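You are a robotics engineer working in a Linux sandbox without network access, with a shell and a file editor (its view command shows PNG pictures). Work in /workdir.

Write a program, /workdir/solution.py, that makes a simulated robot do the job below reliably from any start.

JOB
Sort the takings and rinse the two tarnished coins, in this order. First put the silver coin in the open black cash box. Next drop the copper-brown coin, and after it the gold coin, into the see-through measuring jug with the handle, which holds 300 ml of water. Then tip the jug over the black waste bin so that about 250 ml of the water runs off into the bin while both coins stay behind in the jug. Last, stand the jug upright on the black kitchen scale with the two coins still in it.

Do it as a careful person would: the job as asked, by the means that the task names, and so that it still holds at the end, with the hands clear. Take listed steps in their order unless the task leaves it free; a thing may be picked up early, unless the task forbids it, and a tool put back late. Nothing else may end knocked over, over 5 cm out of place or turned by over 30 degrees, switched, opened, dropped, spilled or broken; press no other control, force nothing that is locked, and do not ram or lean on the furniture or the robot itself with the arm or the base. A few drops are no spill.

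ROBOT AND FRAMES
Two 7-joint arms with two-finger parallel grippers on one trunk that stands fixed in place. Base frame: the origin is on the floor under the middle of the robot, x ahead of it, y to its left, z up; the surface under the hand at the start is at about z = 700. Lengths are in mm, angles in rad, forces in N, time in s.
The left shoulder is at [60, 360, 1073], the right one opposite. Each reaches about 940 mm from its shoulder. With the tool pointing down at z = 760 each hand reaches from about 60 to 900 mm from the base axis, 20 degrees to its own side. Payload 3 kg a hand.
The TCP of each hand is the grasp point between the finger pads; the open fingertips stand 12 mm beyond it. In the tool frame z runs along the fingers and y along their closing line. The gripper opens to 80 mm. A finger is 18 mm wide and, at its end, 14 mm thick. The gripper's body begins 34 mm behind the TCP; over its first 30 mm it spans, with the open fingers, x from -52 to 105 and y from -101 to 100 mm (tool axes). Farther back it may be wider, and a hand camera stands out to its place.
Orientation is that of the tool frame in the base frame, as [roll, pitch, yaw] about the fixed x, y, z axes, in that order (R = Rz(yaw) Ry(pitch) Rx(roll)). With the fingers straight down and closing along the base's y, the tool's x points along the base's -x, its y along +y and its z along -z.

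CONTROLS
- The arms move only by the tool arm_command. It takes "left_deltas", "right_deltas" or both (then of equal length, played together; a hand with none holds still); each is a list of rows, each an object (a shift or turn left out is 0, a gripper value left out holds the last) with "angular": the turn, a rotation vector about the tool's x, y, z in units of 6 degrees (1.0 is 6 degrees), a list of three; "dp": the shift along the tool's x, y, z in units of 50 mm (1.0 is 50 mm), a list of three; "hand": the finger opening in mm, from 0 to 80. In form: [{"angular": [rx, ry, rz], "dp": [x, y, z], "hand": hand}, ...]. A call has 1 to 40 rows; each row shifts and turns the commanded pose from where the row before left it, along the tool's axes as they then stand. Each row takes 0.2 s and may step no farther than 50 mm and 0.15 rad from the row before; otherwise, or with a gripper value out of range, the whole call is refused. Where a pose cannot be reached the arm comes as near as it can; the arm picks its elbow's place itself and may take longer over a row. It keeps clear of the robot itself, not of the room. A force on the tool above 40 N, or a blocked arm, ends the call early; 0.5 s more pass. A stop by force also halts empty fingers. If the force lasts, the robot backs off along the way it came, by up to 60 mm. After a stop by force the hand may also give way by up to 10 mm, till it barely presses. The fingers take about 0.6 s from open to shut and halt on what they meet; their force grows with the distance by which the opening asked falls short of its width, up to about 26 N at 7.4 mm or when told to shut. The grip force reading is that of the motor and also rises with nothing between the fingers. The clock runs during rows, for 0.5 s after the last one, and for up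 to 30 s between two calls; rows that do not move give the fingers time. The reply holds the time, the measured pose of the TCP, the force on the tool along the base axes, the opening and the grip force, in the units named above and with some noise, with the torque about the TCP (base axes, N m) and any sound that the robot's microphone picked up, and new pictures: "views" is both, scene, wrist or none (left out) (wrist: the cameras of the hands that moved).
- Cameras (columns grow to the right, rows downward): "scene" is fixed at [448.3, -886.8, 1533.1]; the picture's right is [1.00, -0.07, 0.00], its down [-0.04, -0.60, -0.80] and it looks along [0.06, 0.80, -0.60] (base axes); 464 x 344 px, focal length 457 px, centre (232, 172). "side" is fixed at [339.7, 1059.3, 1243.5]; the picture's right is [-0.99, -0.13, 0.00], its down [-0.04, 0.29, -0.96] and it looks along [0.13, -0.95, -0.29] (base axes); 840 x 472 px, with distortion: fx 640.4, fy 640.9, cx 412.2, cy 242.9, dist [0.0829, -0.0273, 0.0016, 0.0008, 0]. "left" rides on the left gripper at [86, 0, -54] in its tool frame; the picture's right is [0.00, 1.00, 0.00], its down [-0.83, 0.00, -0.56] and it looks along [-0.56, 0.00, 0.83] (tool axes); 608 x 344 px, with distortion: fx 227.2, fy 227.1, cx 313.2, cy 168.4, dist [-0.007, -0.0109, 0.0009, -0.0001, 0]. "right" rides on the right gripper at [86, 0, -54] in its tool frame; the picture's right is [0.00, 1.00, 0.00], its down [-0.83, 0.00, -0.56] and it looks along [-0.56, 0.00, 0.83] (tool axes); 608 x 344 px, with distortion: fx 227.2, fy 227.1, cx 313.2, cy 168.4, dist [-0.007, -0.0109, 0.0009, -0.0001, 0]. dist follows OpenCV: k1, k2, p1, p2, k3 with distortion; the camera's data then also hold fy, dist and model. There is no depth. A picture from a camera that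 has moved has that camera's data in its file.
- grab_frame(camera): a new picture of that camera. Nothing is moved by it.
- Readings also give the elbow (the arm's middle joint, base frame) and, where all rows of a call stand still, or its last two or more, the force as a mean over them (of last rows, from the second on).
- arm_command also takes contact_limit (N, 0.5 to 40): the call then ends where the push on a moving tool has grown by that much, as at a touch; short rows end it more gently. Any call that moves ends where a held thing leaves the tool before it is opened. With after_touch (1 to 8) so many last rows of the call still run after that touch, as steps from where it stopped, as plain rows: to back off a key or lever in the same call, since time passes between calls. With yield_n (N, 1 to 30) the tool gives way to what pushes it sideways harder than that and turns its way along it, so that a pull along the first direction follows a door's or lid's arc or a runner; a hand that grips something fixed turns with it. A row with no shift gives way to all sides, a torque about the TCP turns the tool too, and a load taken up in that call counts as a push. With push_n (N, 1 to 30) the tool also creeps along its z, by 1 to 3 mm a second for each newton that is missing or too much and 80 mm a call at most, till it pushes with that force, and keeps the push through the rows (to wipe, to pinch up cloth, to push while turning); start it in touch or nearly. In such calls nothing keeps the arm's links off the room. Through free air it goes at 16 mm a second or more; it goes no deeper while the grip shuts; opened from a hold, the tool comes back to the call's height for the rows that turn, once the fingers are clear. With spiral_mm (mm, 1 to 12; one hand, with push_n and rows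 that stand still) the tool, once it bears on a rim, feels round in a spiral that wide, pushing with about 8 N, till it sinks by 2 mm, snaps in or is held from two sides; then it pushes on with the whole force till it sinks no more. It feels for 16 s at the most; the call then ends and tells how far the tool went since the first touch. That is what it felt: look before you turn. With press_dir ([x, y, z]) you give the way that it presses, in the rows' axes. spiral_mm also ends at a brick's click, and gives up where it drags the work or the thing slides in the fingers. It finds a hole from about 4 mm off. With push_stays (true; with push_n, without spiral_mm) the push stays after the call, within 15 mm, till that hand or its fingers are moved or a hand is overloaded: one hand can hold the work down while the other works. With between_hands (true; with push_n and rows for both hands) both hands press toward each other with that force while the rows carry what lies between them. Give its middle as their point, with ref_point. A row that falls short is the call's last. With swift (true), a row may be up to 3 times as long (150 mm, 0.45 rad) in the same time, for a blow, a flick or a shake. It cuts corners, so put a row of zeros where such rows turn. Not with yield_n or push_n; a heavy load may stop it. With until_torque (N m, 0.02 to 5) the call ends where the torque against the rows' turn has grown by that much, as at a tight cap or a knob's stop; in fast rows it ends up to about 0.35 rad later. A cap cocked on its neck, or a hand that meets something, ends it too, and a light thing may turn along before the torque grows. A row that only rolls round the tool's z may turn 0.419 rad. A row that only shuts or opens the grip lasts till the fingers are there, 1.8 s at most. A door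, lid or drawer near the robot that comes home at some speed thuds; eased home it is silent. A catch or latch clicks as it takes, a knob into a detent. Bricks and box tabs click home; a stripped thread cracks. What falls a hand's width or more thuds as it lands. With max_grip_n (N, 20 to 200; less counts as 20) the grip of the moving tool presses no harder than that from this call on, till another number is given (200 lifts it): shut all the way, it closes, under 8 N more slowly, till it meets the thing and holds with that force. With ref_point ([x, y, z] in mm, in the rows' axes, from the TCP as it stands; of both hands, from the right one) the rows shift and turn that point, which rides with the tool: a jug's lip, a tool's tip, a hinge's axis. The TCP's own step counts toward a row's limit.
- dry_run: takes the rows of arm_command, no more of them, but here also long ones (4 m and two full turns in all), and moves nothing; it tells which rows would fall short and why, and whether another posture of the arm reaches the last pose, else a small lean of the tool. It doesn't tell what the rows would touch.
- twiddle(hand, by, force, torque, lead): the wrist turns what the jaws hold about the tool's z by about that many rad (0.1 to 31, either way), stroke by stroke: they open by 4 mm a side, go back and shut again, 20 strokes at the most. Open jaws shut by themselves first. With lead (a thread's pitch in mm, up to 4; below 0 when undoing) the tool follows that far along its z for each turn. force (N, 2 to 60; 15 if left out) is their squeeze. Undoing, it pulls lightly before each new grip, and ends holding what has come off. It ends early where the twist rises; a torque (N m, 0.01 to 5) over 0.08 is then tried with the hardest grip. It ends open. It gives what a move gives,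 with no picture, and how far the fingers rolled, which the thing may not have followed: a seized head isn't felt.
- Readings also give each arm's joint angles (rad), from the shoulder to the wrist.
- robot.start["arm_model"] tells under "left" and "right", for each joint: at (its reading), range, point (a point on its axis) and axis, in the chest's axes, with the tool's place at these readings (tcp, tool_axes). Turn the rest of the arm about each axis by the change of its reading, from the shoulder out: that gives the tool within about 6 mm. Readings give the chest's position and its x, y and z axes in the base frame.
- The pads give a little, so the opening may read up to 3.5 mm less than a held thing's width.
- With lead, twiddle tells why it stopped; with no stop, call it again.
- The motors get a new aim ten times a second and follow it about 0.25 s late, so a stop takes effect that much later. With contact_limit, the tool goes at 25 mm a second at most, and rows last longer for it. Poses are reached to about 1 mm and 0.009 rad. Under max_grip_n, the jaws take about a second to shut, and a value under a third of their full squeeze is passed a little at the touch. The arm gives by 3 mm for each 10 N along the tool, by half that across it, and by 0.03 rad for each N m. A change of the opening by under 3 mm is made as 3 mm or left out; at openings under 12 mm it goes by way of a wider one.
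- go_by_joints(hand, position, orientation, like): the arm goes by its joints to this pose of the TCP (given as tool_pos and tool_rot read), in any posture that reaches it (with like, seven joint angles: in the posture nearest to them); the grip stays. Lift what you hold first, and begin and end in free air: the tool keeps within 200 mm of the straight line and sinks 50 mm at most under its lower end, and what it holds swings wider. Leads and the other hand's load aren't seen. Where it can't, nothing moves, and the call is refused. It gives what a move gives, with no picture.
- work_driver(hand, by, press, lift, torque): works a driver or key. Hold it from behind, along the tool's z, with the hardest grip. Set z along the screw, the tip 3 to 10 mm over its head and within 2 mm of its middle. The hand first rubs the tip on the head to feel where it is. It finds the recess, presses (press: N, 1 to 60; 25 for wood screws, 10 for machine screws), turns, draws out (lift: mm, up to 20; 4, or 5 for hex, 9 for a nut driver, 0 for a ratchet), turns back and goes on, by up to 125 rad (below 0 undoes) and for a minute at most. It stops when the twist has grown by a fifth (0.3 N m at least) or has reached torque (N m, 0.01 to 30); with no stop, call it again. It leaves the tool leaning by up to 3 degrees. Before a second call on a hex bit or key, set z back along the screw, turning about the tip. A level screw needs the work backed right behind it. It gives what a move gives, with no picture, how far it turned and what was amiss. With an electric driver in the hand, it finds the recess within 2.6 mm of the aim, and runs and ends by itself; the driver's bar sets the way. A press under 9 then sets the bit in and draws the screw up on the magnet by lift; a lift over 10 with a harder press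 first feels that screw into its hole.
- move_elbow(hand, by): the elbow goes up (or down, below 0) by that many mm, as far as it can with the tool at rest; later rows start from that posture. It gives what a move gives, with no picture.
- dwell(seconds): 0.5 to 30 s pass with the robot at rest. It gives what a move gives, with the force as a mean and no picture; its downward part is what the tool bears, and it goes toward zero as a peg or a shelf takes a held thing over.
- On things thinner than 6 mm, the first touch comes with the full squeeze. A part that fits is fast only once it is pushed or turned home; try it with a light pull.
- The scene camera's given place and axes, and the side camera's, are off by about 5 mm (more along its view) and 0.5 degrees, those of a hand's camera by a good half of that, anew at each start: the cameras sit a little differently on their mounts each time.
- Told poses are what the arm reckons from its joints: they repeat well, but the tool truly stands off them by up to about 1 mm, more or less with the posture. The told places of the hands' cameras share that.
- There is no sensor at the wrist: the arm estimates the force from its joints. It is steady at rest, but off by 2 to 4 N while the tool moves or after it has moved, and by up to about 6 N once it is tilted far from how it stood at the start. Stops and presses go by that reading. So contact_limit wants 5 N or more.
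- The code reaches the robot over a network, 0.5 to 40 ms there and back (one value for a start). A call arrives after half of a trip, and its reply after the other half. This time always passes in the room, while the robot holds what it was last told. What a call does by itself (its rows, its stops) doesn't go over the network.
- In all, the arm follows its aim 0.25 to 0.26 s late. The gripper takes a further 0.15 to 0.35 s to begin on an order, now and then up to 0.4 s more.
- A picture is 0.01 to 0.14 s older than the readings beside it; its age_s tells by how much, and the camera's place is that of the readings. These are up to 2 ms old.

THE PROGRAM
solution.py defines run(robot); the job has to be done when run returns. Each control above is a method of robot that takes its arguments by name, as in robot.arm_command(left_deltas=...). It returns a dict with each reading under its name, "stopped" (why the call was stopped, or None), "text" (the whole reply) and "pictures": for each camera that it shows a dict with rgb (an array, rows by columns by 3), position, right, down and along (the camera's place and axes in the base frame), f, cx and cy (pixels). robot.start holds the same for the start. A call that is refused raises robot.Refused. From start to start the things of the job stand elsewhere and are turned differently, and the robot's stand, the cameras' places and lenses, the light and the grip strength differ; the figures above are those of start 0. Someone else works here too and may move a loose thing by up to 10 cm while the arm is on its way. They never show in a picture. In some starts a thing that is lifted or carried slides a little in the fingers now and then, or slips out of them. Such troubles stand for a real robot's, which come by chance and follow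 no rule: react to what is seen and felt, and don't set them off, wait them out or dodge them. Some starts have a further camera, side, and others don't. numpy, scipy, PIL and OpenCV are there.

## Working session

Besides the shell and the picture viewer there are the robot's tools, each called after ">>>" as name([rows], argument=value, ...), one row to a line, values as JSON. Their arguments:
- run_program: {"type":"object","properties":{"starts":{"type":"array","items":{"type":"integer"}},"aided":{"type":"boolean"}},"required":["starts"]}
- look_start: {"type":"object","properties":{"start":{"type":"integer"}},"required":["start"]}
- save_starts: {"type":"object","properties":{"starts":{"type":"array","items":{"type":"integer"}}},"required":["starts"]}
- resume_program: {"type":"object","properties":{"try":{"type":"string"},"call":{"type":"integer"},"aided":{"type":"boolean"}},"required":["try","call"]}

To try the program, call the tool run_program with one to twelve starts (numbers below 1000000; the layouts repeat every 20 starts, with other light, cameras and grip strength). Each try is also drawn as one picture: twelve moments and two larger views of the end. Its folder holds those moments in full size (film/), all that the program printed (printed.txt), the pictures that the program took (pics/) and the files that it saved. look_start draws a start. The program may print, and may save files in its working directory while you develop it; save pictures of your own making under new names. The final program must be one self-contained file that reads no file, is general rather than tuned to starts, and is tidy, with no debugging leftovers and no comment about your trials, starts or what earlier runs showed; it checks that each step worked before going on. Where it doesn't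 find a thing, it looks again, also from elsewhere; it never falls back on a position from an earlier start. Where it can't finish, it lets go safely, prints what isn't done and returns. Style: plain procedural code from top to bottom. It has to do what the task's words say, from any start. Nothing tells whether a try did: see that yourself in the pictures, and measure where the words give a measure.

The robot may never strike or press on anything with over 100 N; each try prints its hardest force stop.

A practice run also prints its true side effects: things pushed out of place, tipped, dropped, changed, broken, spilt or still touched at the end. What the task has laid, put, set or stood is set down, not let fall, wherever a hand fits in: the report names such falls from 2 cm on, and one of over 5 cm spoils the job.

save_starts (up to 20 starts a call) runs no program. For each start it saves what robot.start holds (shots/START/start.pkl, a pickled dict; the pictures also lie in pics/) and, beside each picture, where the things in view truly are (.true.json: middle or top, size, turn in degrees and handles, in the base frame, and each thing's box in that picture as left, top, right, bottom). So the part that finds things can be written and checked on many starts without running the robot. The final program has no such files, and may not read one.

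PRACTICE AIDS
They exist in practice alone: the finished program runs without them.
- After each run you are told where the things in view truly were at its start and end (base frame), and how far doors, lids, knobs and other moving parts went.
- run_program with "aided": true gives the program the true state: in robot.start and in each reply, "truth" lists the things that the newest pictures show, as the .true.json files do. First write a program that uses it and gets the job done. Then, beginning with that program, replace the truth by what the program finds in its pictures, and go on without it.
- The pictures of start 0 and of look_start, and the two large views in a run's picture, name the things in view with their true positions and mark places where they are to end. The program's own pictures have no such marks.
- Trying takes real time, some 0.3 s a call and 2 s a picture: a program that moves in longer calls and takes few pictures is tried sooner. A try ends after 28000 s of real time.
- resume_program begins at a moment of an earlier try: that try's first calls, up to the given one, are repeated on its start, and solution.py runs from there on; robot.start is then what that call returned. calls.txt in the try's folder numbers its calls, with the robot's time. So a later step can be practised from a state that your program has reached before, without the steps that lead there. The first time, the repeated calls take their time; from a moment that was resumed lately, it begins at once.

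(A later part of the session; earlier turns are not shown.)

```bash
cd /workdir; sed -n '/PINCH copper/,$p' runs/020_start78/trace.txt | grep -v "^ *check jug" | sed 's/ q \[.*\] / /' | cut -c1-170 | head -44; grep -c PINCH runs/020_start78/trace.txt; grep "PINCH\|SURVEY" runs/020_start78/trace.txt | cut -c1-80
```

```text
  PINCH copper [ 392. -189.    0.] 0.0 left [0. 0.]
40 60.4 move<reach<travel<park right 13 [519.5, -562.0, 1279.4] [-3.14, 0.353, -1.889] F [-0.8, -0.4, -0.1] w 32.4  
41 61.9 set_opening<touch_coin<pick_up_coin<move_coin left 1 [519.4, 559.3, 1278.2] [3.14, 0.356, 1.892] F [-0.5, -0.7, 0.3] w 42.0  
42 67.0 move<reach<travel<touch_coin left 21 [391.5, -189.6, 842.0] [-3.141, -0.002, 3.142] F [-0.2, 0.3, 1.1] w 42.0  
46 68.7 move<reach<touch_coin<pick_up_coin left 1 [392.1, -188.5, 842.8] [-3.141, -0.002, 3.14] F [-0.7, -0.5, 1.4] w 42.0  
  check copper 1.5 copper e1.4 y0 
   TRUTH copper moved [ 392. -188.] -> [ 407. -247.] [407.0, -247.0, 701.0] -117.0 0
48 70.9 move<reach<touch_coin<pick_up_coin left 6 [394.0, -189.0, 739.0] [-3.14, 0.004, 3.14] F [-0.3, -1.2, 1.2] w 42.0  
   TRUTH copper moved [ 407. -247.] -> [ 408. -250.] [408.0, -250.0, 701.0] -117.0 0
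   TRUTH copper moved [ 408. -250.] -> [ 413. -270.] [413.0, -270.0, 701.0] -117.0 0
50 72.8 set_opening<survey<run<<module> left 1 [394.2, -188.8, 739.1] [-3.14, 0.004, 3.14] F [-0.5, -1.1, 1.1] w 80.0  
51 74.1 set_opening<survey<run<<module> right 1 [519.9, -561.8, 1279.0] [-3.14, 0.353, -1.889] F [-0.3, -0.8, -1.1] w 79.6  
55 78.3 move<reach<travel<survey left 15 [418.5, 170.2, 1200.6] [-3.142, -0.248, -3.035] F [-0.2, 0.6, -0.5] w 80.0  
57 80.7 move<reach<travel<survey left 7 [650.7, 198.9, 1179.4] [3.14, -0.222, 3.086] F [-0.9, -0.2, -0.3] w 80.0  
59 84.8 move<reach<travel<park left 11 [518.9, 558.5, 1280.1] [3.136, 0.351, 1.891] F [0.0, -0.1, 0.0] w 80.0  
60 88.1 move<reach<travel<survey right 12 [419.5, -169.8, 1200.6] [3.142, -0.25, 3.04] F [0.7, -0.1, 1.3] w 79.6  
62 90.4 move<reach<travel<survey right 7 [650.5, -199.9, 1179.0] [-3.14, -0.22, -3.089] F [0.3, 0.0, 1.2] w 79.6  
  SURVEY missing [] ['bin e2.3 y0', 'jug e1.8 y-0', 'scale e1.8 y-0', 'box e1.5 y-0', 'copper e1.5 y0', 'gold e1.6 y0'] {'bin': [510.6, 352.18, 0.0], 'jug': [521.44, -49.
  PINCH copper [ 412. -270.    0.] 0.0 left [0. 0.]
64 102.1 move<reach<travel<park right 11 [519.5, -560.2, 1279.3] [-3.138, 0.354, -1.893] F [-1.0, 0.7, -1.0] w 79.6  
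65 103.4 set_opening<touch_coin<pick_up_coin<move_coin left 1 [519.1, 558.3, 1280.0] [3.136, 0.351, 1.891] F [-0.3, -0.8, 0.7] w 42.0  
66 108.8 move<reach<travel<touch_coin left 22 [409.5, -270.3, 842.6] [3.138, -0.005, -3.141] F [-1.0, 0.4, -0.9] w 42.0  
67 110.5 move<travel<touch_coin<pick_up_coin left 6 [409.9, -269.7, 1041.0] [3.141, -0.005, -3.14] F [0.9, 1.8, -2.4] w 42.0  
68 116.1 travel<touch_coin<pick_up_coin<move_coin left 0 [412.0, -269.7, 1040.0] [3.14, 0.004, -3.14] F [-0.7, 0.5, 0.0] w 42.0  
69 117.8 move<reach<travel<touch_coin left 6 [410.7, -270.5, 841.7] [-3.139, -0.003, -3.14] F [-0.9, 0.0, 0.3] w 42.0  
73 120.1 move<reach<touch_coin<pick_up_coin left 1 [411.2, -270.4, 842.1] [-3.139, -0.003, -3.14] F [-0.3, 2.1, 0.6] w 42.0  
  check copper 4.0 copper e2.5 y0 
75 122.2 move<reach<touch_coin<pick_up_coin left 6 [414.8, -270.5, 741.0] [3.139, -0.002, 3.138] F [0.6, 0.2, -0.7] w 42.0  
  check copper 0.5 copper e2.4 y0 
77 125.0 move<reach<touch_coin<pick_up_coin left 4 [416.1, -270.1, 718.2] [-3.141, 0.005, 3.136] F [-0.7, -0.2, -0.3] w 42.0  
78 125.8 move<reach<touch_coin<pick_up_coin left 1 [415.4, -269.5, 719.1] [3.136, -0.002, -3.138] F [0.4, 0.2, -0.5] w 42.0  
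79 127.7 move<touch_down<touch_coin<pick_up_coin left 11 [415.7, -270.3, 713.7] [3.14, -0.002, -3.138] F [0.1, 0.6, 0.1] w 42.0 stopped in row 7 (left hand): the force on
80 129.7 move<touch_coin<pick_up_coin<move_coin left 7 [414.7, -269.4, 842.3] [-3.138, 0.002, 3.137] F [0.5, 0.2, -0.8] w 42.0  
  PINCH copper [ 415. -270.    0.] 0.0 left [0. 0.]
81 131.7 move<reach<travel<touch_coin left 1 [415.8, -269.9, 841.7] [-3.138, 0.002, -3.138] F [0.0, 1.8, -0.5] w 42.0  
85 133.3 move<reach<touch_coin<pick_up_coin left 1 [415.3, -270.7, 841.8] [3.14, -0.007, 3.136] F [-1.2, 0.7, 0.2] w 42.0  
  check copper 0.0 copper e2.4 y0 
87 135.5 move<reach<touch_coin<pick_up_coin left 6 [415.7, -270.0, 740.1] [3.138, 0.004, -3.14] F [-0.3, 1.3, 0.3] w 42.0  
  check copper 0.5 copper e1.9 y0 
89 137.5 move<reach<touch_coin<pick_up_coin left 4 [415.6, -270.0, 719.4] [3.138, 0.004, -3.14] F [-1.1, -0.2, 0.0] w 42.0  
90 138.2 move<reach<touch_coin<pick_up_coin left 1 [414.3, -270.5, 718.3] [-3.136, -0.001, -3.14] F [0.4, 0.4, -0.9] w 42.0  
91 138.9 move<reach<touch_coin<pick_up_coin left 1 [414.7, -269.6, 719.7] [-3.136, -0.001, -3.14] F [0.4, 1.0, 0.2] w 42.0  
92 140.9 move<touch_down<touch_coin<pick_up_coin left 11 [415.1, -270.0, 713.5] [3.138, 0.003, -3.14] F [0.2, -0.3, -0.7] w 42.0 stopped in row 7 (left hand): the force o
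93 142.8 move<touch_coin<pick_up_coin<move_coin left 7 [415.4, -270.0, 841.7] [3.136, -0.004, -3.14] F [-0.8, -0.1, -1.4] w 42.0  
30
  SURVEY missing [] ['bin e1.5 y0', 'jug e0.7 y0', 'scale e1.9 y-0', 'box e0.8 y
  PINCH silver [ 396. -129.    0.] -0.23 right [ 0.65 -0.1 ]
  PINCH copper [ 392. -189.    0.] 0.0 left [0. 0.]
  SURVEY missing [] ['bin e2.3 y0', 'jug e1.8 y-0', 'scale e1.8 y-0', 'box e1.5 
  PINCH copper [ 412. -270.    0.] 0.0 left [0. 0.]
  PINCH copper [ 415. -270.    0.] 0.0 left [0. 0.]
  PINCH copper [ 415. -270.    0.] 0.0 left [0. 0.]
  PINCH copper [ 415. -270.    0.] 0.0 left [0. 0.]
  PINCH copper [ 415. -271.    0.] 0.0 left [0. 0.]
  PINCH copper [ 415. -290.    0.] 0.0 left [0. 0.]
  PINCH copper [ 415. -290.    0.] 0.0 left [0. 0.]
  PINCH copper [ 416. -290.    0.] 0.0 left [0. 0.]
  PINCH copper [ 416. -290.    0.] 0.0 left [0. 0.]
  PINCH copper [ 416. -290.    0.] 0.0 left [0. 0.]
  PINCH copper [ 416. -269.    0.] 0.0 left [0. 0.]
  PINCH copper [ 416. -270.    0.] 0.0 left [0. 0.]
  PINCH copper [ 416. -270.    0.] 0.0 left [0. 0.]
  PINCH copper [ 416. -271.    0.] 0.0 left [0. 0.]
  PINCH copper [ 417. -271.    0.] 0.0 left [0. 0.]
  PINCH copper [ 418. -291.    0.] 0.0 left [0. 0.]
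  SURVEY missing [] ['bin e1.4 y0', 'jug e1.5 y-0', 'scale e1.8 y-0', 'box e1.8 
  PINCH copper [ 415. -290.    0.] 0.0 left [0. 0.]
  PINCH copper [ 417. -290.    0.] 0.0 left [0. 0.]
  PINCH copper [ 417. -291.    0.] 0.0 left [0. 0.]
  PINCH copper [ 418. -291.    0.] 0.0 left [0. 0.]
  PINCH copper [ 417. -291.    0.] 0.0 left [0. 0.]
  PINCH copper [ 417. -271.    0.] 0.0 left [0. 0.]
  PINCH copper [ 417. -272.    0.] 0.0 left [0. 0.]
  PINCH copper [ 417. -271.    0.] 0.0 left [0. 0.]
  PINCH copper [ 416. -272.    0.] 0.0 left [0. 0.]
  PINCH copper [ 416. -272.    0.] 0.0 left [0. 0.]
  PINCH copper [ 416. -291.    0.] 0.0 left [0. 0.]
  PINCH gold [407. 152.   0.] 0.0 right [0.26 0.  ]
```

```bash
cd /workdir; sed -n '/arrived gold/,/SURVEY/p' runs/020_start84/trace.txt | sed 's/ q \[.*\] / /' | cut -c1-170 | tail -n +8 | head -24
```

```text
127 194.8 move<reach<take_jug<get_jug left 1 [515.3, 153.9, 872.1] [-3.141, -0.002, 0.757] F [-1.4, 0.6, 3.6] w 76.3  
128 197.9 move<take_jug<get_jug<bring_over_bin left 13 [514.0, 152.7, 813.7] [-3.14, -0.002, 0.749] F [0.9, 0.7, 2.1] w 76.3  
   TRUTH copper moved [555.  92.] -> [552.  92.] [552.0, 92.0, 705.0] 49.0 0
   TRUTH jug moved [570.  97.] -> [567.  98.] [557.0, 108.0, 773.0] 133.0 0
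   TRUTH gold moved [579. 108.] -> [576. 109.] [576.0, 109.0, 705.0] -76.0 0
129 199.7 set_opening<take_jug<get_jug<bring_over_bin left 1 [513.8, 152.5, 814.9] [3.135, 0.0, 0.752] F [1.3, 1.0, 1.8] w 48.3  
   TRUTH copper moved [552.  92.] -> [549.  96.] [549.0, 96.0, 712.0] 48.0 3
   TRUTH gold moved [576. 109.] -> [573. 113.] [573.0, 113.0, 712.0] -77.0 3
130 201.3 move<take_jug<get_jug<bring_over_bin left 5 [514.4, 154.0, 825.5] [-3.133, 0.0, 0.75] F [0.8, 0.8, -6.6] w 47.9  
   TRUTH gold moved [573. 113.] -> [574. 110.] [574.0, 110.0, 747.0] -77.0 2
131 202.9 move<take_jug<get_jug<bring_over_bin left 5 [514.7, 152.8, 859.4] [3.134, 0.002, 0.75] F [-0.4, 1.8, -4.2] w 47.9  
  grip [-2.8 -0.   0.4] centre [555. 109. 816.] yaw 133 tilt 1.6 true ([557.0, 108.0, 814.0], 132.0, 2)
   TRUTH copper moved [550.  94.] -> [513. 209.] [513.0, 209.0, 710.0] -45.0 11
   TRUTH jug moved [567.  97.] -> [527. 183.] [525.0, 197.0, 775.0] 100.0 2
   TRUTH gold moved [574. 110.] -> [534. 189.] [534.0, 189.0, 707.0] 41.0 3
133 205.2 move<reach<carry_jug<bring_over_bin left 27 [547.3, 166.7, 917.8] [3.135, 0.002, 1.108] F [-2.2, 0.5, -1.0] w 24.5 stopped in row 6 (left hand): the held thing 
   TRUTH copper moved [513. 209.] -> [517. 214.] [517.0, 214.0, 713.0] -48.0 30
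   TRUTH jug moved [527. 183.] -> [529. 187.] [528.0, 201.0, 773.0] 94.0 1
   TRUTH gold moved [534. 189.] -> [536. 192.] [536.0, 192.0, 706.0] 38.0 1
  grip [-11.8  -0.    0.4] centre [593. 144. 874.] yaw 153 tilt 1.7 true ([528.0, 201.0, 773.0], 94.0, 1)
   TRUTH copper moved [517. 214.] -> [525. 221.] [525.0, 221.0, 705.0] -70.0 0
   TRUTH jug moved [529. 187.] -> [510. 194.] [518.0, 206.0, 772.0] 55.0 0
   TRUTH gold moved [536. 192.] -> [534. 197.] [534.0, 197.0, 705.0] -17.0 0
135 211.6 move<reach<carry_jug<restand_jug left 6 [523.3, 144.8, 858.5] [3.103, -0.004, 0.75] F [0.3, -0.6, 3.7] w 0.0  
```

```bash
cd /workdir/dev; ls -la; cat build.sh; wc -l p*.py; cat p1_head.py p2_motion.py
```

```text
total 316
drwxr-xr-x 2 agent agent  4096 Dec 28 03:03 .
drwxr-xr-x 9 agent agent  4096 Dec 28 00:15 ..
-rwxr-xr-x 1 agent agent   407 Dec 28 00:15 build.sh
-rw-r--r-- 1 agent agent   947 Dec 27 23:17 cam.py
-rw-r--r-- 1 agent agent  1658 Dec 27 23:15 e1.py
-rw-r--r-- 1 agent agent   603 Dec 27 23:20 e2.py
-rw-r--r-- 1 agent agent  1443 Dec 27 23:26 e3.py
-rw-r--r-- 1 agent agent  1451 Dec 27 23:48 e4.py
-rw-r--r-- 1 agent agent  1378 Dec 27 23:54 e5.py
-rw-r--r-- 1 agent agent   828 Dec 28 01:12 f1.py
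-rw-r--r-- 1 agent agent  1668 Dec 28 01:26 f10.py
-rw-r--r-- 1 agent agent   742 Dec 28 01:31 f11.py
-rw-r--r-- 1 agent agent  1095 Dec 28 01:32 f12.py
-rw-r--r-- 1 agent agent  1326 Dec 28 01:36 f13.py
-rw-r--r-- 1 agent agent  1808 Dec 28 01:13 f2.py
-rw-r--r-- 1 agent agent  1215 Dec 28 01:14 f3.py
-rw-r--r-- 1 agent agent  1521 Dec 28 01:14 f4.py
-rw-r--r-- 1 agent agent  1520 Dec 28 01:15 f5.py
-rw-r--r-- 1 agent agent   876 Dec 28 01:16 f6.py
-rw-r--r-- 1 agent agent   649 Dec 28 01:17 f7.py
-rw-r--r-- 1 agent agent  1194 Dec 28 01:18 f8.py
-rw-r--r-- 1 agent agent  1208 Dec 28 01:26 f9.py
-rw-r--r-- 1 agent agent   608 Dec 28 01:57 g1.py
-rw-r--r-- 1 agent agent  1054 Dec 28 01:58 g2.py
-rw-r--r-- 1 agent agent  1385 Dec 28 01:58 g3.py
-rw-r--r-- 1 agent agent   911 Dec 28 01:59 g4.py
-rw-r--r-- 1 agent agent   931 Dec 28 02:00 g5.py
-rw-r--r-- 1 agent agent   441 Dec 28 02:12 g6.py
-rw-r--r-- 1 agent agent   594 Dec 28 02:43 h1.py
-rw-r--r-- 1 agent agent   935 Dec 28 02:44 h2.py
-rw-r--r-- 1 agent agent   442 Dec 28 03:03 h3.py
-rw-r--r-- 1 agent agent   668 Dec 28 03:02 h4.py
-rw-r--r-- 1 agent agent   527 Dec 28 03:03 h5.py
-rw-r--r-- 1 agent agent  2498 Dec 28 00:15 hook_log.py
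-rw-r--r-- 1 agent agent  2071 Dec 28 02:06 hook_sight.py
-rw-r--r-- 1 agent agent  2314 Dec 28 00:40 hook_truth.py
-rw-r--r-- 1 agent agent  1698 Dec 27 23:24 kin.py
-rw-r--r-- 1 agent agent   451 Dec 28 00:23 lk.py
-rw-r--r-- 1 agent agent   617 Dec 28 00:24 lm.py
-rwxr-xr-x 1 agent agent   584 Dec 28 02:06 mkres.sh
-rw-r--r-- 1 agent agent   759 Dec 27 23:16 mont.py
-rw-r--r-- 1 agent agent  5503 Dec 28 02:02 p1_head.py
-rw-r--r-- 1 agent agent 13905 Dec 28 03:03 p2_motion.py
-rw-r--r-- 1 agent agent 26314 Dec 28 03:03 p3_sight.py
-rw-r--r-- 1 agent agent  9127 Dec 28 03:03 p4_plan.py
-rw-r--r-- 1 agent agent 14625 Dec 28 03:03 p5_job.py
-rw-r--r-- 1 agent agent  1538 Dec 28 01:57 sl.py
-rw-r--r-- 1 agent agent  1223 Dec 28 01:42 sumr.py
-rw-r--r-- 1 agent agent  1522 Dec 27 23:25 t1.py
-rw-r--r-- 1 agent agent   509 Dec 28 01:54 t10.py
-rw-r--r-- 1 agent agent  1870 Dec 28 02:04 t11.py
-rw-r--r-- 1 agent agent  1124 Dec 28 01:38 t2.py
-rw-r--r-- 1 agent agent   567 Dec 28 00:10 t3.py
-rw-r--r-- 1 agent agent   672 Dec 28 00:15 t4.py
-rw-r--r-- 1 agent agent   697 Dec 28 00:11 t5.py
-rw-r--r-- 1 agent agent   632 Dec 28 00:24 t6.py
-rw-r--r-- 1 agent agent   978 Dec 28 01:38 t7.py
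-rw-r--r-- 1 agent agent   556 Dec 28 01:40 t8.py
-rw-r--r-- 1 agent agent   917 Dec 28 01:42 t9.py
-rw-r--r-- 1 agent agent  1137 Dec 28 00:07 truth.py
-rw-r--r-- 1 agent agent  1415 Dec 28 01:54 x1.py
-rw-r--r-- 1 agent agent   678 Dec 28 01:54 x_head.py
-rw-r--r-- 1 agent agent  4193 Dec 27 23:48 xlib.py
#!/bin/bash
cd /workdir/dev
case $1 in
 truth) cat p1_head.py p2_motion.py p4_plan.py p5_job.py hook_log.py hook_truth.py > ../solution.py;;
 log) cat p1_head.py p2_motion.py p3_sight.py p4_plan.py p5_job.py hook_log.py hook_sight.py > ../solution.py;;
 final) cat p1_head.py p2_motion.py p3_sight.py p4_plan.py p5_job.py > ../solution.py;;
esac
python3 -m py_compile ../solution.py && wc -l ../solution.py
  162 p1_head.py
  283 p2_motion.py
  508 p3_sight.py
  172 p4_plan.py
  342 p5_job.py
 1467 total
"""Sort three coins, rinse two of them in the jug, pour the water off and stand the jug on the scale.

Lengths are in mm and angles in rad, in the robot's base frame unless said otherwise.
A thing's place is (x, y, yaw) on the bench. `w` is a dict with the robot, its latest
readings and all that is known of the room.
"""
from itertools import product

import cv2
import numpy as np
from scipy import ndimage
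from scipy.optimize import linear_sum_assignment
from scipy.spatial.transform import Rotation, Slerp

UP = np.array([0.0, 0.0, 1.0])
HANDS = ("left", "right")
BENCH = 700.0
TRAVEL_HEIGHT = BENCH + 340
SEARCH_MIDDLE, SEARCH_HALF = (650.0, 0.0), 520.0
TRIES = 4

COIN_WIDTH = {"silver": 21.0, "copper": 26.0, "gold": 23.0}
# Colours as the logarithms of green over red and of blue over green.
COIN_TINT = {"silver": (-0.07, -0.09), "copper": (-0.45, -0.45), "gold": (-0.26, -0.7)}
COIN_OPENING = 42.0

# The jug's own frame: origin under the middle of its base, x toward the handle, z up.
JUG_HEIGHT = 145.0
JUG_LIP = np.array([-72.0, 0.0, 144.0])
JUG_GRIP = np.array([78.0, 0.0, 114.0])
JUG_GRIP_WIDTH, JUG_OPENING = 48.0, 76.0
REGRIP_COST = 0.55
WATER_ML, POUR_ML = 300.0, 250.0
# The water that the jug can keep (ml) at a tilt toward its spout (degrees).
KEPT_ML, KEPT_TILT = (4, 26, 45, 71, 129, 188, 300), (84.8, 81.3, 78.4, 75.5, 70.2, 65.2, 56.0)

BIN_HEIGHT, BIN_RADIUS = 270.0, 120.0
BOX_HALF = np.array([125.0, 84.0, 26.5])
LID_ANGLE = np.radians(105)
BOX_FLOOR = 4.0
SCALE_HALF = np.array([81.0, 107.0, 9.0])
SCALE_HEIGHT, PAN_OFFSET = 18.0, 18.0


class Failed(Exception):
    """A step of the job cannot be finished."""


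# ---------------------------------------------------------------- geometry

def unit(v):
    return v / np.linalg.norm(v)


def wrap(angle):
    return (angle + np.pi) % (2 * np.pi) - np.pi


def heading(yaw):
    return np.array([np.cos(yaw), np.sin(yaw), 0.0])


def bearing(v):
    return np.arctan2(v[..., 1], v[..., 0])


def turns(count):
    return np.arange(count) * 2 * np.pi / count


def about(axis, angle):
    return Rotation.from_euler(axis, angle).as_matrix()


def at_height(place, z):
    return np.array([place[0], place[1], z])


def tool_down(yaw, lean=0.0):
    """Fingers down, the camera looking toward yaw; with lean they point that way too."""
    return about("z", yaw) @ about("y", -lean) @ np.diag([-1.0, 1.0, -1.0])


def tool_yaw(R):
    return np.arctan2(-R[..., 1, 0] - R[..., 0, 1], R[..., 1, 1] - R[..., 0, 0])


def open_lid():
    """The middle, axes and half sizes of the cash box's lid; the hinge is at +y."""
    axes = about("x", -LID_ANGLE)
    hinge = np.array([0.0, BOX_HALF[1], 2 * BOX_HALF[2]])
    half = np.array([BOX_HALF[0], BOX_HALF[1], 13.0])
    return hinge + axes @ [0, -half[1], half[2]], axes, half


def place_frame(place, z=BENCH):
    return at_height(place, z), about("z", place[2])


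def rim_distance(aside, above):
    return np.hypot(np.maximum(aside, 0), np.maximum(above, 0)) + np.minimum(np.maximum(aside, above), 0)


def cone_distance(X, place, low_radius, top_radius, low, top):
    radius = np.interp(X[..., 2], [low, top], [low_radius, top_radius])
    return rim_distance(np.linalg.norm(X[..., :2] - place[:2], axis=-1) - radius, X[..., 2] - top)


def block_distance(X, middle, axes, half):
    outside = np.abs((X - middle) @ axes) - half
    return np.linalg.norm(np.maximum(outside, 0), axis=-1) + np.minimum(outside.max(-1), 0)


def solid_distance(name, X):
    """How far points in a thing's own frame are outside it, or outside the cash box's lid or the walls of its tray."""
    if name == "jug":
        cones = (0, 50, 60, 0, 145), (-57, 0, 16, 100, 145), (72, 12, 12, 0, 137), (90, 13, 13, 0, 137)
        return np.min([cone_distance(X, (out, 0), *cone) for out, *cone in cones], 0)
    if name == "box":
        return np.minimum(block_distance(X, UP * BOX_HALF[2], np.eye(3), BOX_HALF), solid_distance("lid", X))
    if name == "lid":
        return block_distance(X, *open_lid())
    if name == "tray":
        aside = np.abs(block_distance(X[..., :2], 0, np.eye(2), BOX_HALF[:2] - 3)) - 3
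        return rim_distance(aside, X[..., 2] - 2 * BOX_HALF[2])
    if name == "scale":
        return block_distance(X, (0, -PAN_OFFSET, SCALE_HALF[2]), np.eye(3), SCALE_HALF)
    if name == "bin":
        return cone_distance(X, (0, 0), 99, BIN_RADIUS + 3, 0, BIN_HEIGHT)
    return cone_distance(X, (0, 0), 14, 14, 0, 2)


def ground(w, place):
    """The height of what a thing at this place stands on."""
    for name, height in (("scale", SCALE_HEIGHT), ("box", BOX_FLOOR)):
        if name in w["things"]:
            origin, axes = place_frame(w["things"][name])
            if solid_distance(name, (at_height(place, BENCH + 9) - origin) @ axes) < 0:
                return BENCH + height
    return BENCH


def thing_frame(w, name):
    place = w["things"][name]
    return place_frame(place, BENCH if name in ("bin", "box", "scale") else ground(w, place))


def lies_in_box(w, place):
    return ground(w, place) == BENCH + BOX_FLOOR


def things_distance(w, X, ignore):
    """How far points are from the nearest of the known things."""
    distance = np.full(X.shape[:-1], np.inf)
    for name in w["things"]:
        origin, axes = thing_frame(w, name)
        for part in ("tray", "lid") if name == "box" else (name,):
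            if part not in ignore:
                distance = np.minimum(distance, solid_distance(part, (X - origin) @ axes))
    return distance


# ---------------------------------------------------------------- the arms

STRAIGHT_ELBOW = 0.47
FOLDED_WRIST = -0.25

# Balls (x, y, z, radius) in the tool frame that enclose the hand, its camera and the last links.
HAND_BALLS = np.array(
    [(0, y, z, 31) for y in range(-78, 79, 26) for z in (-62, -85)]
    + [(-39, y, z, 17) for y in (-7, 7) for z in (-55, -72)]
    + [(94, 0, -66, 24), (55, 0, -85, 15), (0, -68, -130, 27)]
    + [(0, 0, -130, 47), (0, 0, -165, 47), (0, 0, -207, 58), (0, 0, -240, 50)], float)
# The same for the jug, in its own frame.
JUG_BALLS = np.array(
    [(0, 0, 50, 54), (0, 0, 90, 58), (-60, 0, 133, 15), (94, 0, 38, 13), (94, 0, 75, 13)]
    + [(r * np.cos(a), r * np.sin(a), z, 15) for r, z in ((38, 13), (46, 132))
       for a in turns(8)], float)


def read_arm(start, hand):
    """The arm's joint axes and limits in the base frame."""
    model = start["arm_model"][hand]
    axes, origin = np.array(start["chest axes"]).T, np.array(start["chest position"])
    limits = np.array(model["range"])
    arm = {"at": np.array(model["at"]), "low": limits[:, 0], "high": limits[:, 1],
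           "point": np.array(model["point"]) @ axes.T + origin,
           "axis": np.array([unit(axes @ a) for a in model["axis"]]),
           "tcp": axes @ model["tcp"] + origin,
           "R": Rotation.from_matrix(axes @ np.array(model["tool_axes"]).T).as_matrix()}
    arm["shoulder"] = arm["point"][0]
    arm["roll_sign"] = -np.sign(arm["axis"][6] @ arm["R"][:, 2])
    side = np.sign(arm["shoulder"][1])
    arm["rest"] = np.array([520.0, side * 560, BENCH + 580]), tool_down(-side * 1.25, 0.35)
    arm["parked"] = inverse(arm, arm["rest"][0][None], arm["rest"][1][None])[0]
    return arm


def forward(arm, q):
    """Tool places, tool axes, joint places and joint axes for rows of joint angles."""
    R, shift = np.tile(np.eye(3), (len(q), 1, 1)), np.zeros((len(q), 3))
    points, axes = np.zeros((2, len(q), 7, 3))
    for j in range(7):
        points[:, j], axes[:, j] = R @ arm["point"][j] + shift, R @ arm["axis"][j]
        R = R @ Rotation.from_rotvec(np.outer(q[:, j] - arm["at"][j], arm["axis"][j])).as_matrix()
        shift = points[:, j] - R @ arm["point"][j]
    return R @ arm["tcp"] + shift, R @ arm["R"], points, axes


def inverse(arm, P, R, q=None):
    """Joint angles with the elbow up for rows of tool poses, and the ease of each (rad to spare)."""
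    middle, half = (arm["low"] + arm["high"]) / 2, (arm["high"] - arm["low"]) / 2
    rounds = 24 if q is None else 9
    if q is None:
        out = bearing(P - arm["shoulder"])
        q = np.tile([0.0, 0.4, 0.0, 1.9, 0.0, 0.85, 0.0], (len(P), 1))
        q[:, 0] = out * arm["axis"][0, 2]
        q[:, 6] = middle[6] + wrap(arm["roll_sign"] * (tool_yaw(R) - out) - middle[6])
    for i in range(rounds + 1):
        tcp, axes_now, points, axes = forward(arm, q)
        miss = np.c_[(P - tcp) / 300, Rotation.from_matrix(R @ axes_now.transpose(0, 2, 1)).as_rotvec()]
        if i == rounds:
            break
        Jt = np.concatenate([np.cross(axes, tcp[:, None] - points) / 300, axes], 2)
        J = Jt.transpose(0, 2, 1)
        drift = -0.4 * ((q - middle) / half) ** 7 - 0.2 * q * np.eye(7)[2]
        drift = drift[..., None] * (i < rounds - 3)
        step = (Jt @ np.linalg.solve(J @ Jt + 2e-3 * np.eye(6), miss[..., None] - J @ drift) + drift)[..., 0]
        q = np.clip(q + step / np.maximum(1, np.abs(step).max(1, keepdims=True) / 0.4), arm["low"], arm["high"])
    ease = np.minimum(q - arm["low"], arm["high"] - q).min(1)
    ease = np.minimum(ease, np.minimum(q[:, 3] - STRAIGHT_ELBOW, q[:, 5] - FOLDED_WRIST))
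    short = 300 * np.linalg.norm(miss, axis=1)
    return q, np.where(short < 3, ease, -0.2 - short / 100)


def hand_balls(opening, grip=None):
    """Balls for the fingers, the hand and a jug in it; the fingers' are small, as they may come close."""
    fingers = [(0, s * (opening / 2 + out), z, -2) for s in (-1, 1) for out, z in ((7, 8), (14, -18))]
    balls = np.vstack([HAND_BALLS, fingers])
    if grip is None:
        return balls
    return np.vstack([balls, np.c_[(JUG_BALLS[:, :3] - grip[0]) @ grip[1], JUG_BALLS[:, 3]]])


def arm_balls(arm, q, balls):
    """Middles (pose, ball, xyz) and radii of the balls round a whole arm."""
    tcp, R, points, axes = forward(arm, q)
    elbow, wrist, across = points[:, 3], points[:, 5], axes[:, 5]
    links = [wrist + t * (elbow - wrist) + bulge * across
             for t, bulge in ((0, 0), (0, 65), (0.2, 55), (0.4, 35), (0.6, 0), (0.8, 0), (1, 0))]
    hand = tcp[:, None] + balls[:, :3] @ R.transpose(0, 2, 1)
    return np.concatenate([hand, np.stack(links, 1)], 1), np.r_[balls[:, 3], np.full(len(links), 63.0)]


def clearance(w, hand, q, balls, ignore=()):
    """How far the arm stays from the things, the bench, the robot's stand and the other, parked arm."""
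    X, radii = arm_balls(w["arm"][hand], q, balls)
    room = [things_distance(w, X, ignore), block_distance(X, (0, 0, 370), np.eye(3), (180, 480, 370))]
    room += [cone_distance(X, arm["shoulder"], 75, 75, 0, arm["shoulder"][2]) for arm in w["arm"].values()]
    other = w["arm"][other_hand(hand)]
    middles, sizes = arm_balls(other, other["parked"], HAND_BALLS[::3])
    room += [np.linalg.norm(X - middle, axis=-1) - size - 30 for middle, size in zip(middles[0], sizes)]
    gaps = np.min(room, 0) - radii
    body = len(HAND_BALLS)
    return np.minimum(gaps.min(1), (X[:, :body, 2] - radii[:body]).min(1) - BENCH + 10)


def rate_paths(w, hand, paths, balls, ignore=(), q=None):
    """Follow paths (lists of poses) in thought; the first joint angles, least ease and least clearance of each."""
    ease, gap, first = np.inf, np.inf, None
    for poses in zip(*paths):
        q, spare = inverse(w["arm"][hand], np.array([p for p, _ in poses]), np.array([R for _, R in poses]), q)
        ease, gap = np.minimum(ease, spare), np.minimum(gap, clearance(w, hand, q, balls, ignore))
        first = q if first is None else first
    return first, ease, gap


def merit(ease, gap, wanted_gap=25.0):
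    """0 where reach and room are ample, -1 where either is used up."""
    ease, gap = np.minimum(ease / 0.45 - 1, 0), np.minimum(gap / wanted_gap - 1, 0)
    return np.minimum(ease, gap) + 0.1 * np.maximum(ease, gap)


# ---------------------------------------------------------------- moving

def other_hand(hand):
    return HANDS[1 - HANDS.index(hand)]


def joints(w, hand):
    return np.array(w["now"][hand + "_joint angles"])


def opening(w, hand):
    return w["now"][hand + "_grip_width"]


def tool_pose(w, hand):
    return np.array(w["now"][hand + "_tool_pos"]), Rotation.from_euler("xyz", w["now"][hand + "_tool_rot"]).as_matrix()


def call(w, control, **arguments):
    reply = getattr(w["robot"], control)(**arguments)
    w["now"].update(reply)
    return reply


def make_rows(poses, step, turn):
    """Rows of arm_command through the poses, which start and end softly."""
    P, R = np.array([p for p, _ in poses]), Rotation.from_matrix(np.array([R for _, R in poses]))
    effort = np.maximum(np.linalg.norm(np.diff(P, axis=0), axis=1) / step, (R[:-1].inv() * R[1:]).magnitude() / turn)
    knots = np.r_[0, np.cumsum(effort + 1e-6)]
    count = int(np.ceil(knots[-1]))
    shares = np.r_[0, 0.5, np.ones(count - 1), 0.5] if count > 2 else np.r_[0, np.ones(count)]
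    times = np.minimum(np.cumsum(shares) / count, 1) * knots[-1]
    P, R = np.stack([np.interp(times, knots, c) for c in P.T], 1), Slerp(knots, R)(times)
    shifts = R[:-1].inv().apply(np.diff(P, axis=0)) / 50
    turns = (R[:-1].inv() * R[1:]).as_rotvec() / np.radians(6)
    return [{"dp": dp.tolist(), "angular": angular.tolist()} for dp, angular in zip(shifts, turns)]


def pose_error(w, hand, pose):
    p, R = tool_pose(w, hand)
    return max(np.linalg.norm(p - pose[0]), 100 * Rotation.from_matrix(R.T @ pose[1]).magnitude())


def move(w, hand, poses, step=45.0, turn=0.14, **options):
    """Lead the tool through the poses; False if the robot stopped it on the way."""
    rows = make_rows([tool_pose(w, hand)] + list(poses), step, turn)
    for i in range(0, len(rows), 40):
        if call(w, "arm_command", **{hand + "_deltas": rows[i:i + 40]}, **options)["stopped"]:
            return False
    return True


def reach(w, hand, poses, step=45.0, turn=0.14, within=2.0):
    """Move, and make up for what is left at the end; False if the tool did not get there."""
    if not move(w, hand, poses, step, turn):
        return False
    for _ in range(2):
        if within < pose_error(w, hand, poses[-1]) < 40 and not move(w, hand, poses[-1:], step, turn):
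            return False
    return pose_error(w, hand, poses[-1]) < within + 3


def set_opening(w, hand, width):
    if abs(opening(w, hand) - width) > 1.5:
        call(w, "arm_command", **{hand + "_deltas": [{"hand": width}]})


def touch_down(w, hand, pose):
    """Creep toward the pose; True if something was met before it."""
    return not move(w, hand, [pose], step=1.5, contact_limit=5)


def backed_off(pose, distance):
    return pose[0] - distance * pose[1][:, 2], pose[1]


def raised(pose, height):
    return pose[0] + UP * height, pose[1]


def step_aside(w, hand, pose, balls):
    """This pose of the hand with the jug, or one a little aside if something overhangs the jug there."""
    shifts = [np.zeros(3), *(45 * heading(yaw) for yaw in turns(12))]
    paths = [[(pose[0] + share * shift + UP * up, pose[1]) for share, up in ((0.5, 0), (1, 0), (1, 40), (1, 80), (1, 120))]
             for shift in shifts]
    gaps = np.minimum(rate_paths(w, hand, paths, balls, ("jug",))[2], 25) - [10 * shift.any() for shift in shifts]
    return pose[0] + shifts[np.argmax(gaps)], pose[1]


def route(w, hand, goal, balls, ignore=(), lowest=0.0, risk=None):
    """A clear way to the goal: up, across (turning the way the wrist allows) and down."""
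    arm, ends = w["arm"][hand], (tool_pose(w, hand), goal)
    (p0, R0), (p1, R1) = (step_aside(w, hand, end, balls) if w["held"] and end[0][2] < lowest else end for end in ends)
    q0, q1 = joints(w, hand), inverse(arm, p1[None], R1[None])[0][0]
    swing = arm["roll_sign"] * (q1[6] - q0[6]) + wrap(bearing(p1 - arm["shoulder"]) - bearing(p0 - arm["shoulder"]))
    swing += wrap(tool_yaw(R1) - tool_yaw(R0) - swing)
    shares = np.linspace(0, 1, 15)
    leans = Slerp([0, 1], Rotation.from_matrix([R0, about("z", -swing) @ R1]))(shares).as_matrix()
    turned = [about("z", t * swing) @ lean for t, lean in zip(shares, leans)]
    aside = heading(bearing(p1 - p0) + np.pi / 2)
    from_ends = np.linalg.norm((p1 - p0)[:2]) * np.array([shares, 1 - shares])
    paths, costs = [], []
    heights = np.r_[BENCH + np.array([0, 130, 180, 240, 300, 350]), max(p0[2], p1[2]) + np.array([0, 30])]
    for height, slope, bow in product(heights, (np.inf, 1.4, 0.7), (0, -70, 70, -150, 150)):
        line = p0 + np.outer(shares, p1 - p0) + np.outer(bow * np.sin(np.pi * shares), aside)
        ramps = ((from_ends + 1) * slope + [[p0[2]], [p1[2]]]).min(0)
        line[:, 2] = np.maximum(np.maximum(line[:, 2], lowest), np.minimum(height, ramps))
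        paths.append([(p0, R0), ((p0 + line[0]) / 2, R0), *zip(line, turned), ((p1 + line[-1]) / 2, R1), (p1, R1), goal])
        points = np.vstack([p0, line, p1])
        costs.append(np.linalg.norm(np.diff(points, axis=0), axis=1).sum() / 2500 + (risk(points) if risk else 0))
    _, ease, gap = rate_paths(w, hand, [path[1:] for path in paths], balls, ignore, np.tile(q0, (len(paths), 1)))
    clear = (gap > min(2, clearance(w, hand, q0[None], balls, ignore)[0] - 2)) & (ease > -0.2)
    return paths[np.argmax(merit(ease + 0.2, gap, 35.0) - costs + 9 * clear)] if clear.any() else None


def lift_elbow(w, hand):
    """Bring an elbow that has sunk outward, toward what may stand beside the robot, up again."""
    arm, (p, R) = w["arm"][hand], tool_pose(w, hand)
    sunk = forward(arm, inverse(arm, p[None], R[None])[0])[2][0, 3, 2] - w["now"][hand + "_elbow"][2]
    if sunk > 25:
        call(w, "move_elbow", hand=hand, by=float(sunk))


def travel(w, hand, goal):
    """Bring an empty hand to a pose in free air; by the joints if its way is barred or the shoulder turned over."""
    lift_elbow(w, hand)
    balls = hand_balls(opening(w, hand))
    path = route(w, hand, goal, balls, lowest=BENCH + 130)
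    if path and reach(w, hand, path, within=4) and abs(joints(w, hand)[2]) < np.pi / 2:
        return True
    p, R = tool_pose(w, hand)
    move(w, hand, [(at_height(p, max(p[2], TRAVEL_HEIGHT)), R)])
    above = at_height(goal[0], max(goal[0][2], TRAVEL_HEIGHT))
    try:
        call(w, "go_by_joints", hand=hand, position=above.tolist(),
             orientation=Rotation.from_matrix(goal[1]).as_euler("xyz").tolist(),
             like=inverse(w["arm"][hand], above[None], goal[1][None])[0][0].tolist())
    except w["robot"].Refused:
        return False
    return reach(w, hand, [goal], within=4)


def park(w, hand):
    """Out of the other arm's way, with the camera on the bench."""
    if pose_error(w, hand, w["arm"][hand]["rest"]) > 15:
        travel(w, hand, w["arm"][hand]["rest"])
        lift_elbow(w, hand)


def go_and_look(w, hand, target, slant, away_from):
    """Bring the hand over a point at a slant, from another side than the yaw `away_from`; the yaw taken."""
    options = [(yaw, height) for yaw in turns(12) for height in (230, 330)]
    poses = [(target + height * (UP - slant * heading(yaw)), tool_down(yaw)) for yaw, height in options]
    _, ease, gap = rate_paths(w, hand, [[pose] for pose in poses], hand_balls(opening(w, hand)))
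    values = merit(ease, gap, 45.0) - [height / 1500 for _, height in options]
    if away_from is not None:
        values -= [0.4 * max(0, np.cos(yaw - away_from)) for yaw, _ in options]
    best = np.argmax(values)
    travel(w, hand, poses[best])
    return options[best][0]
```

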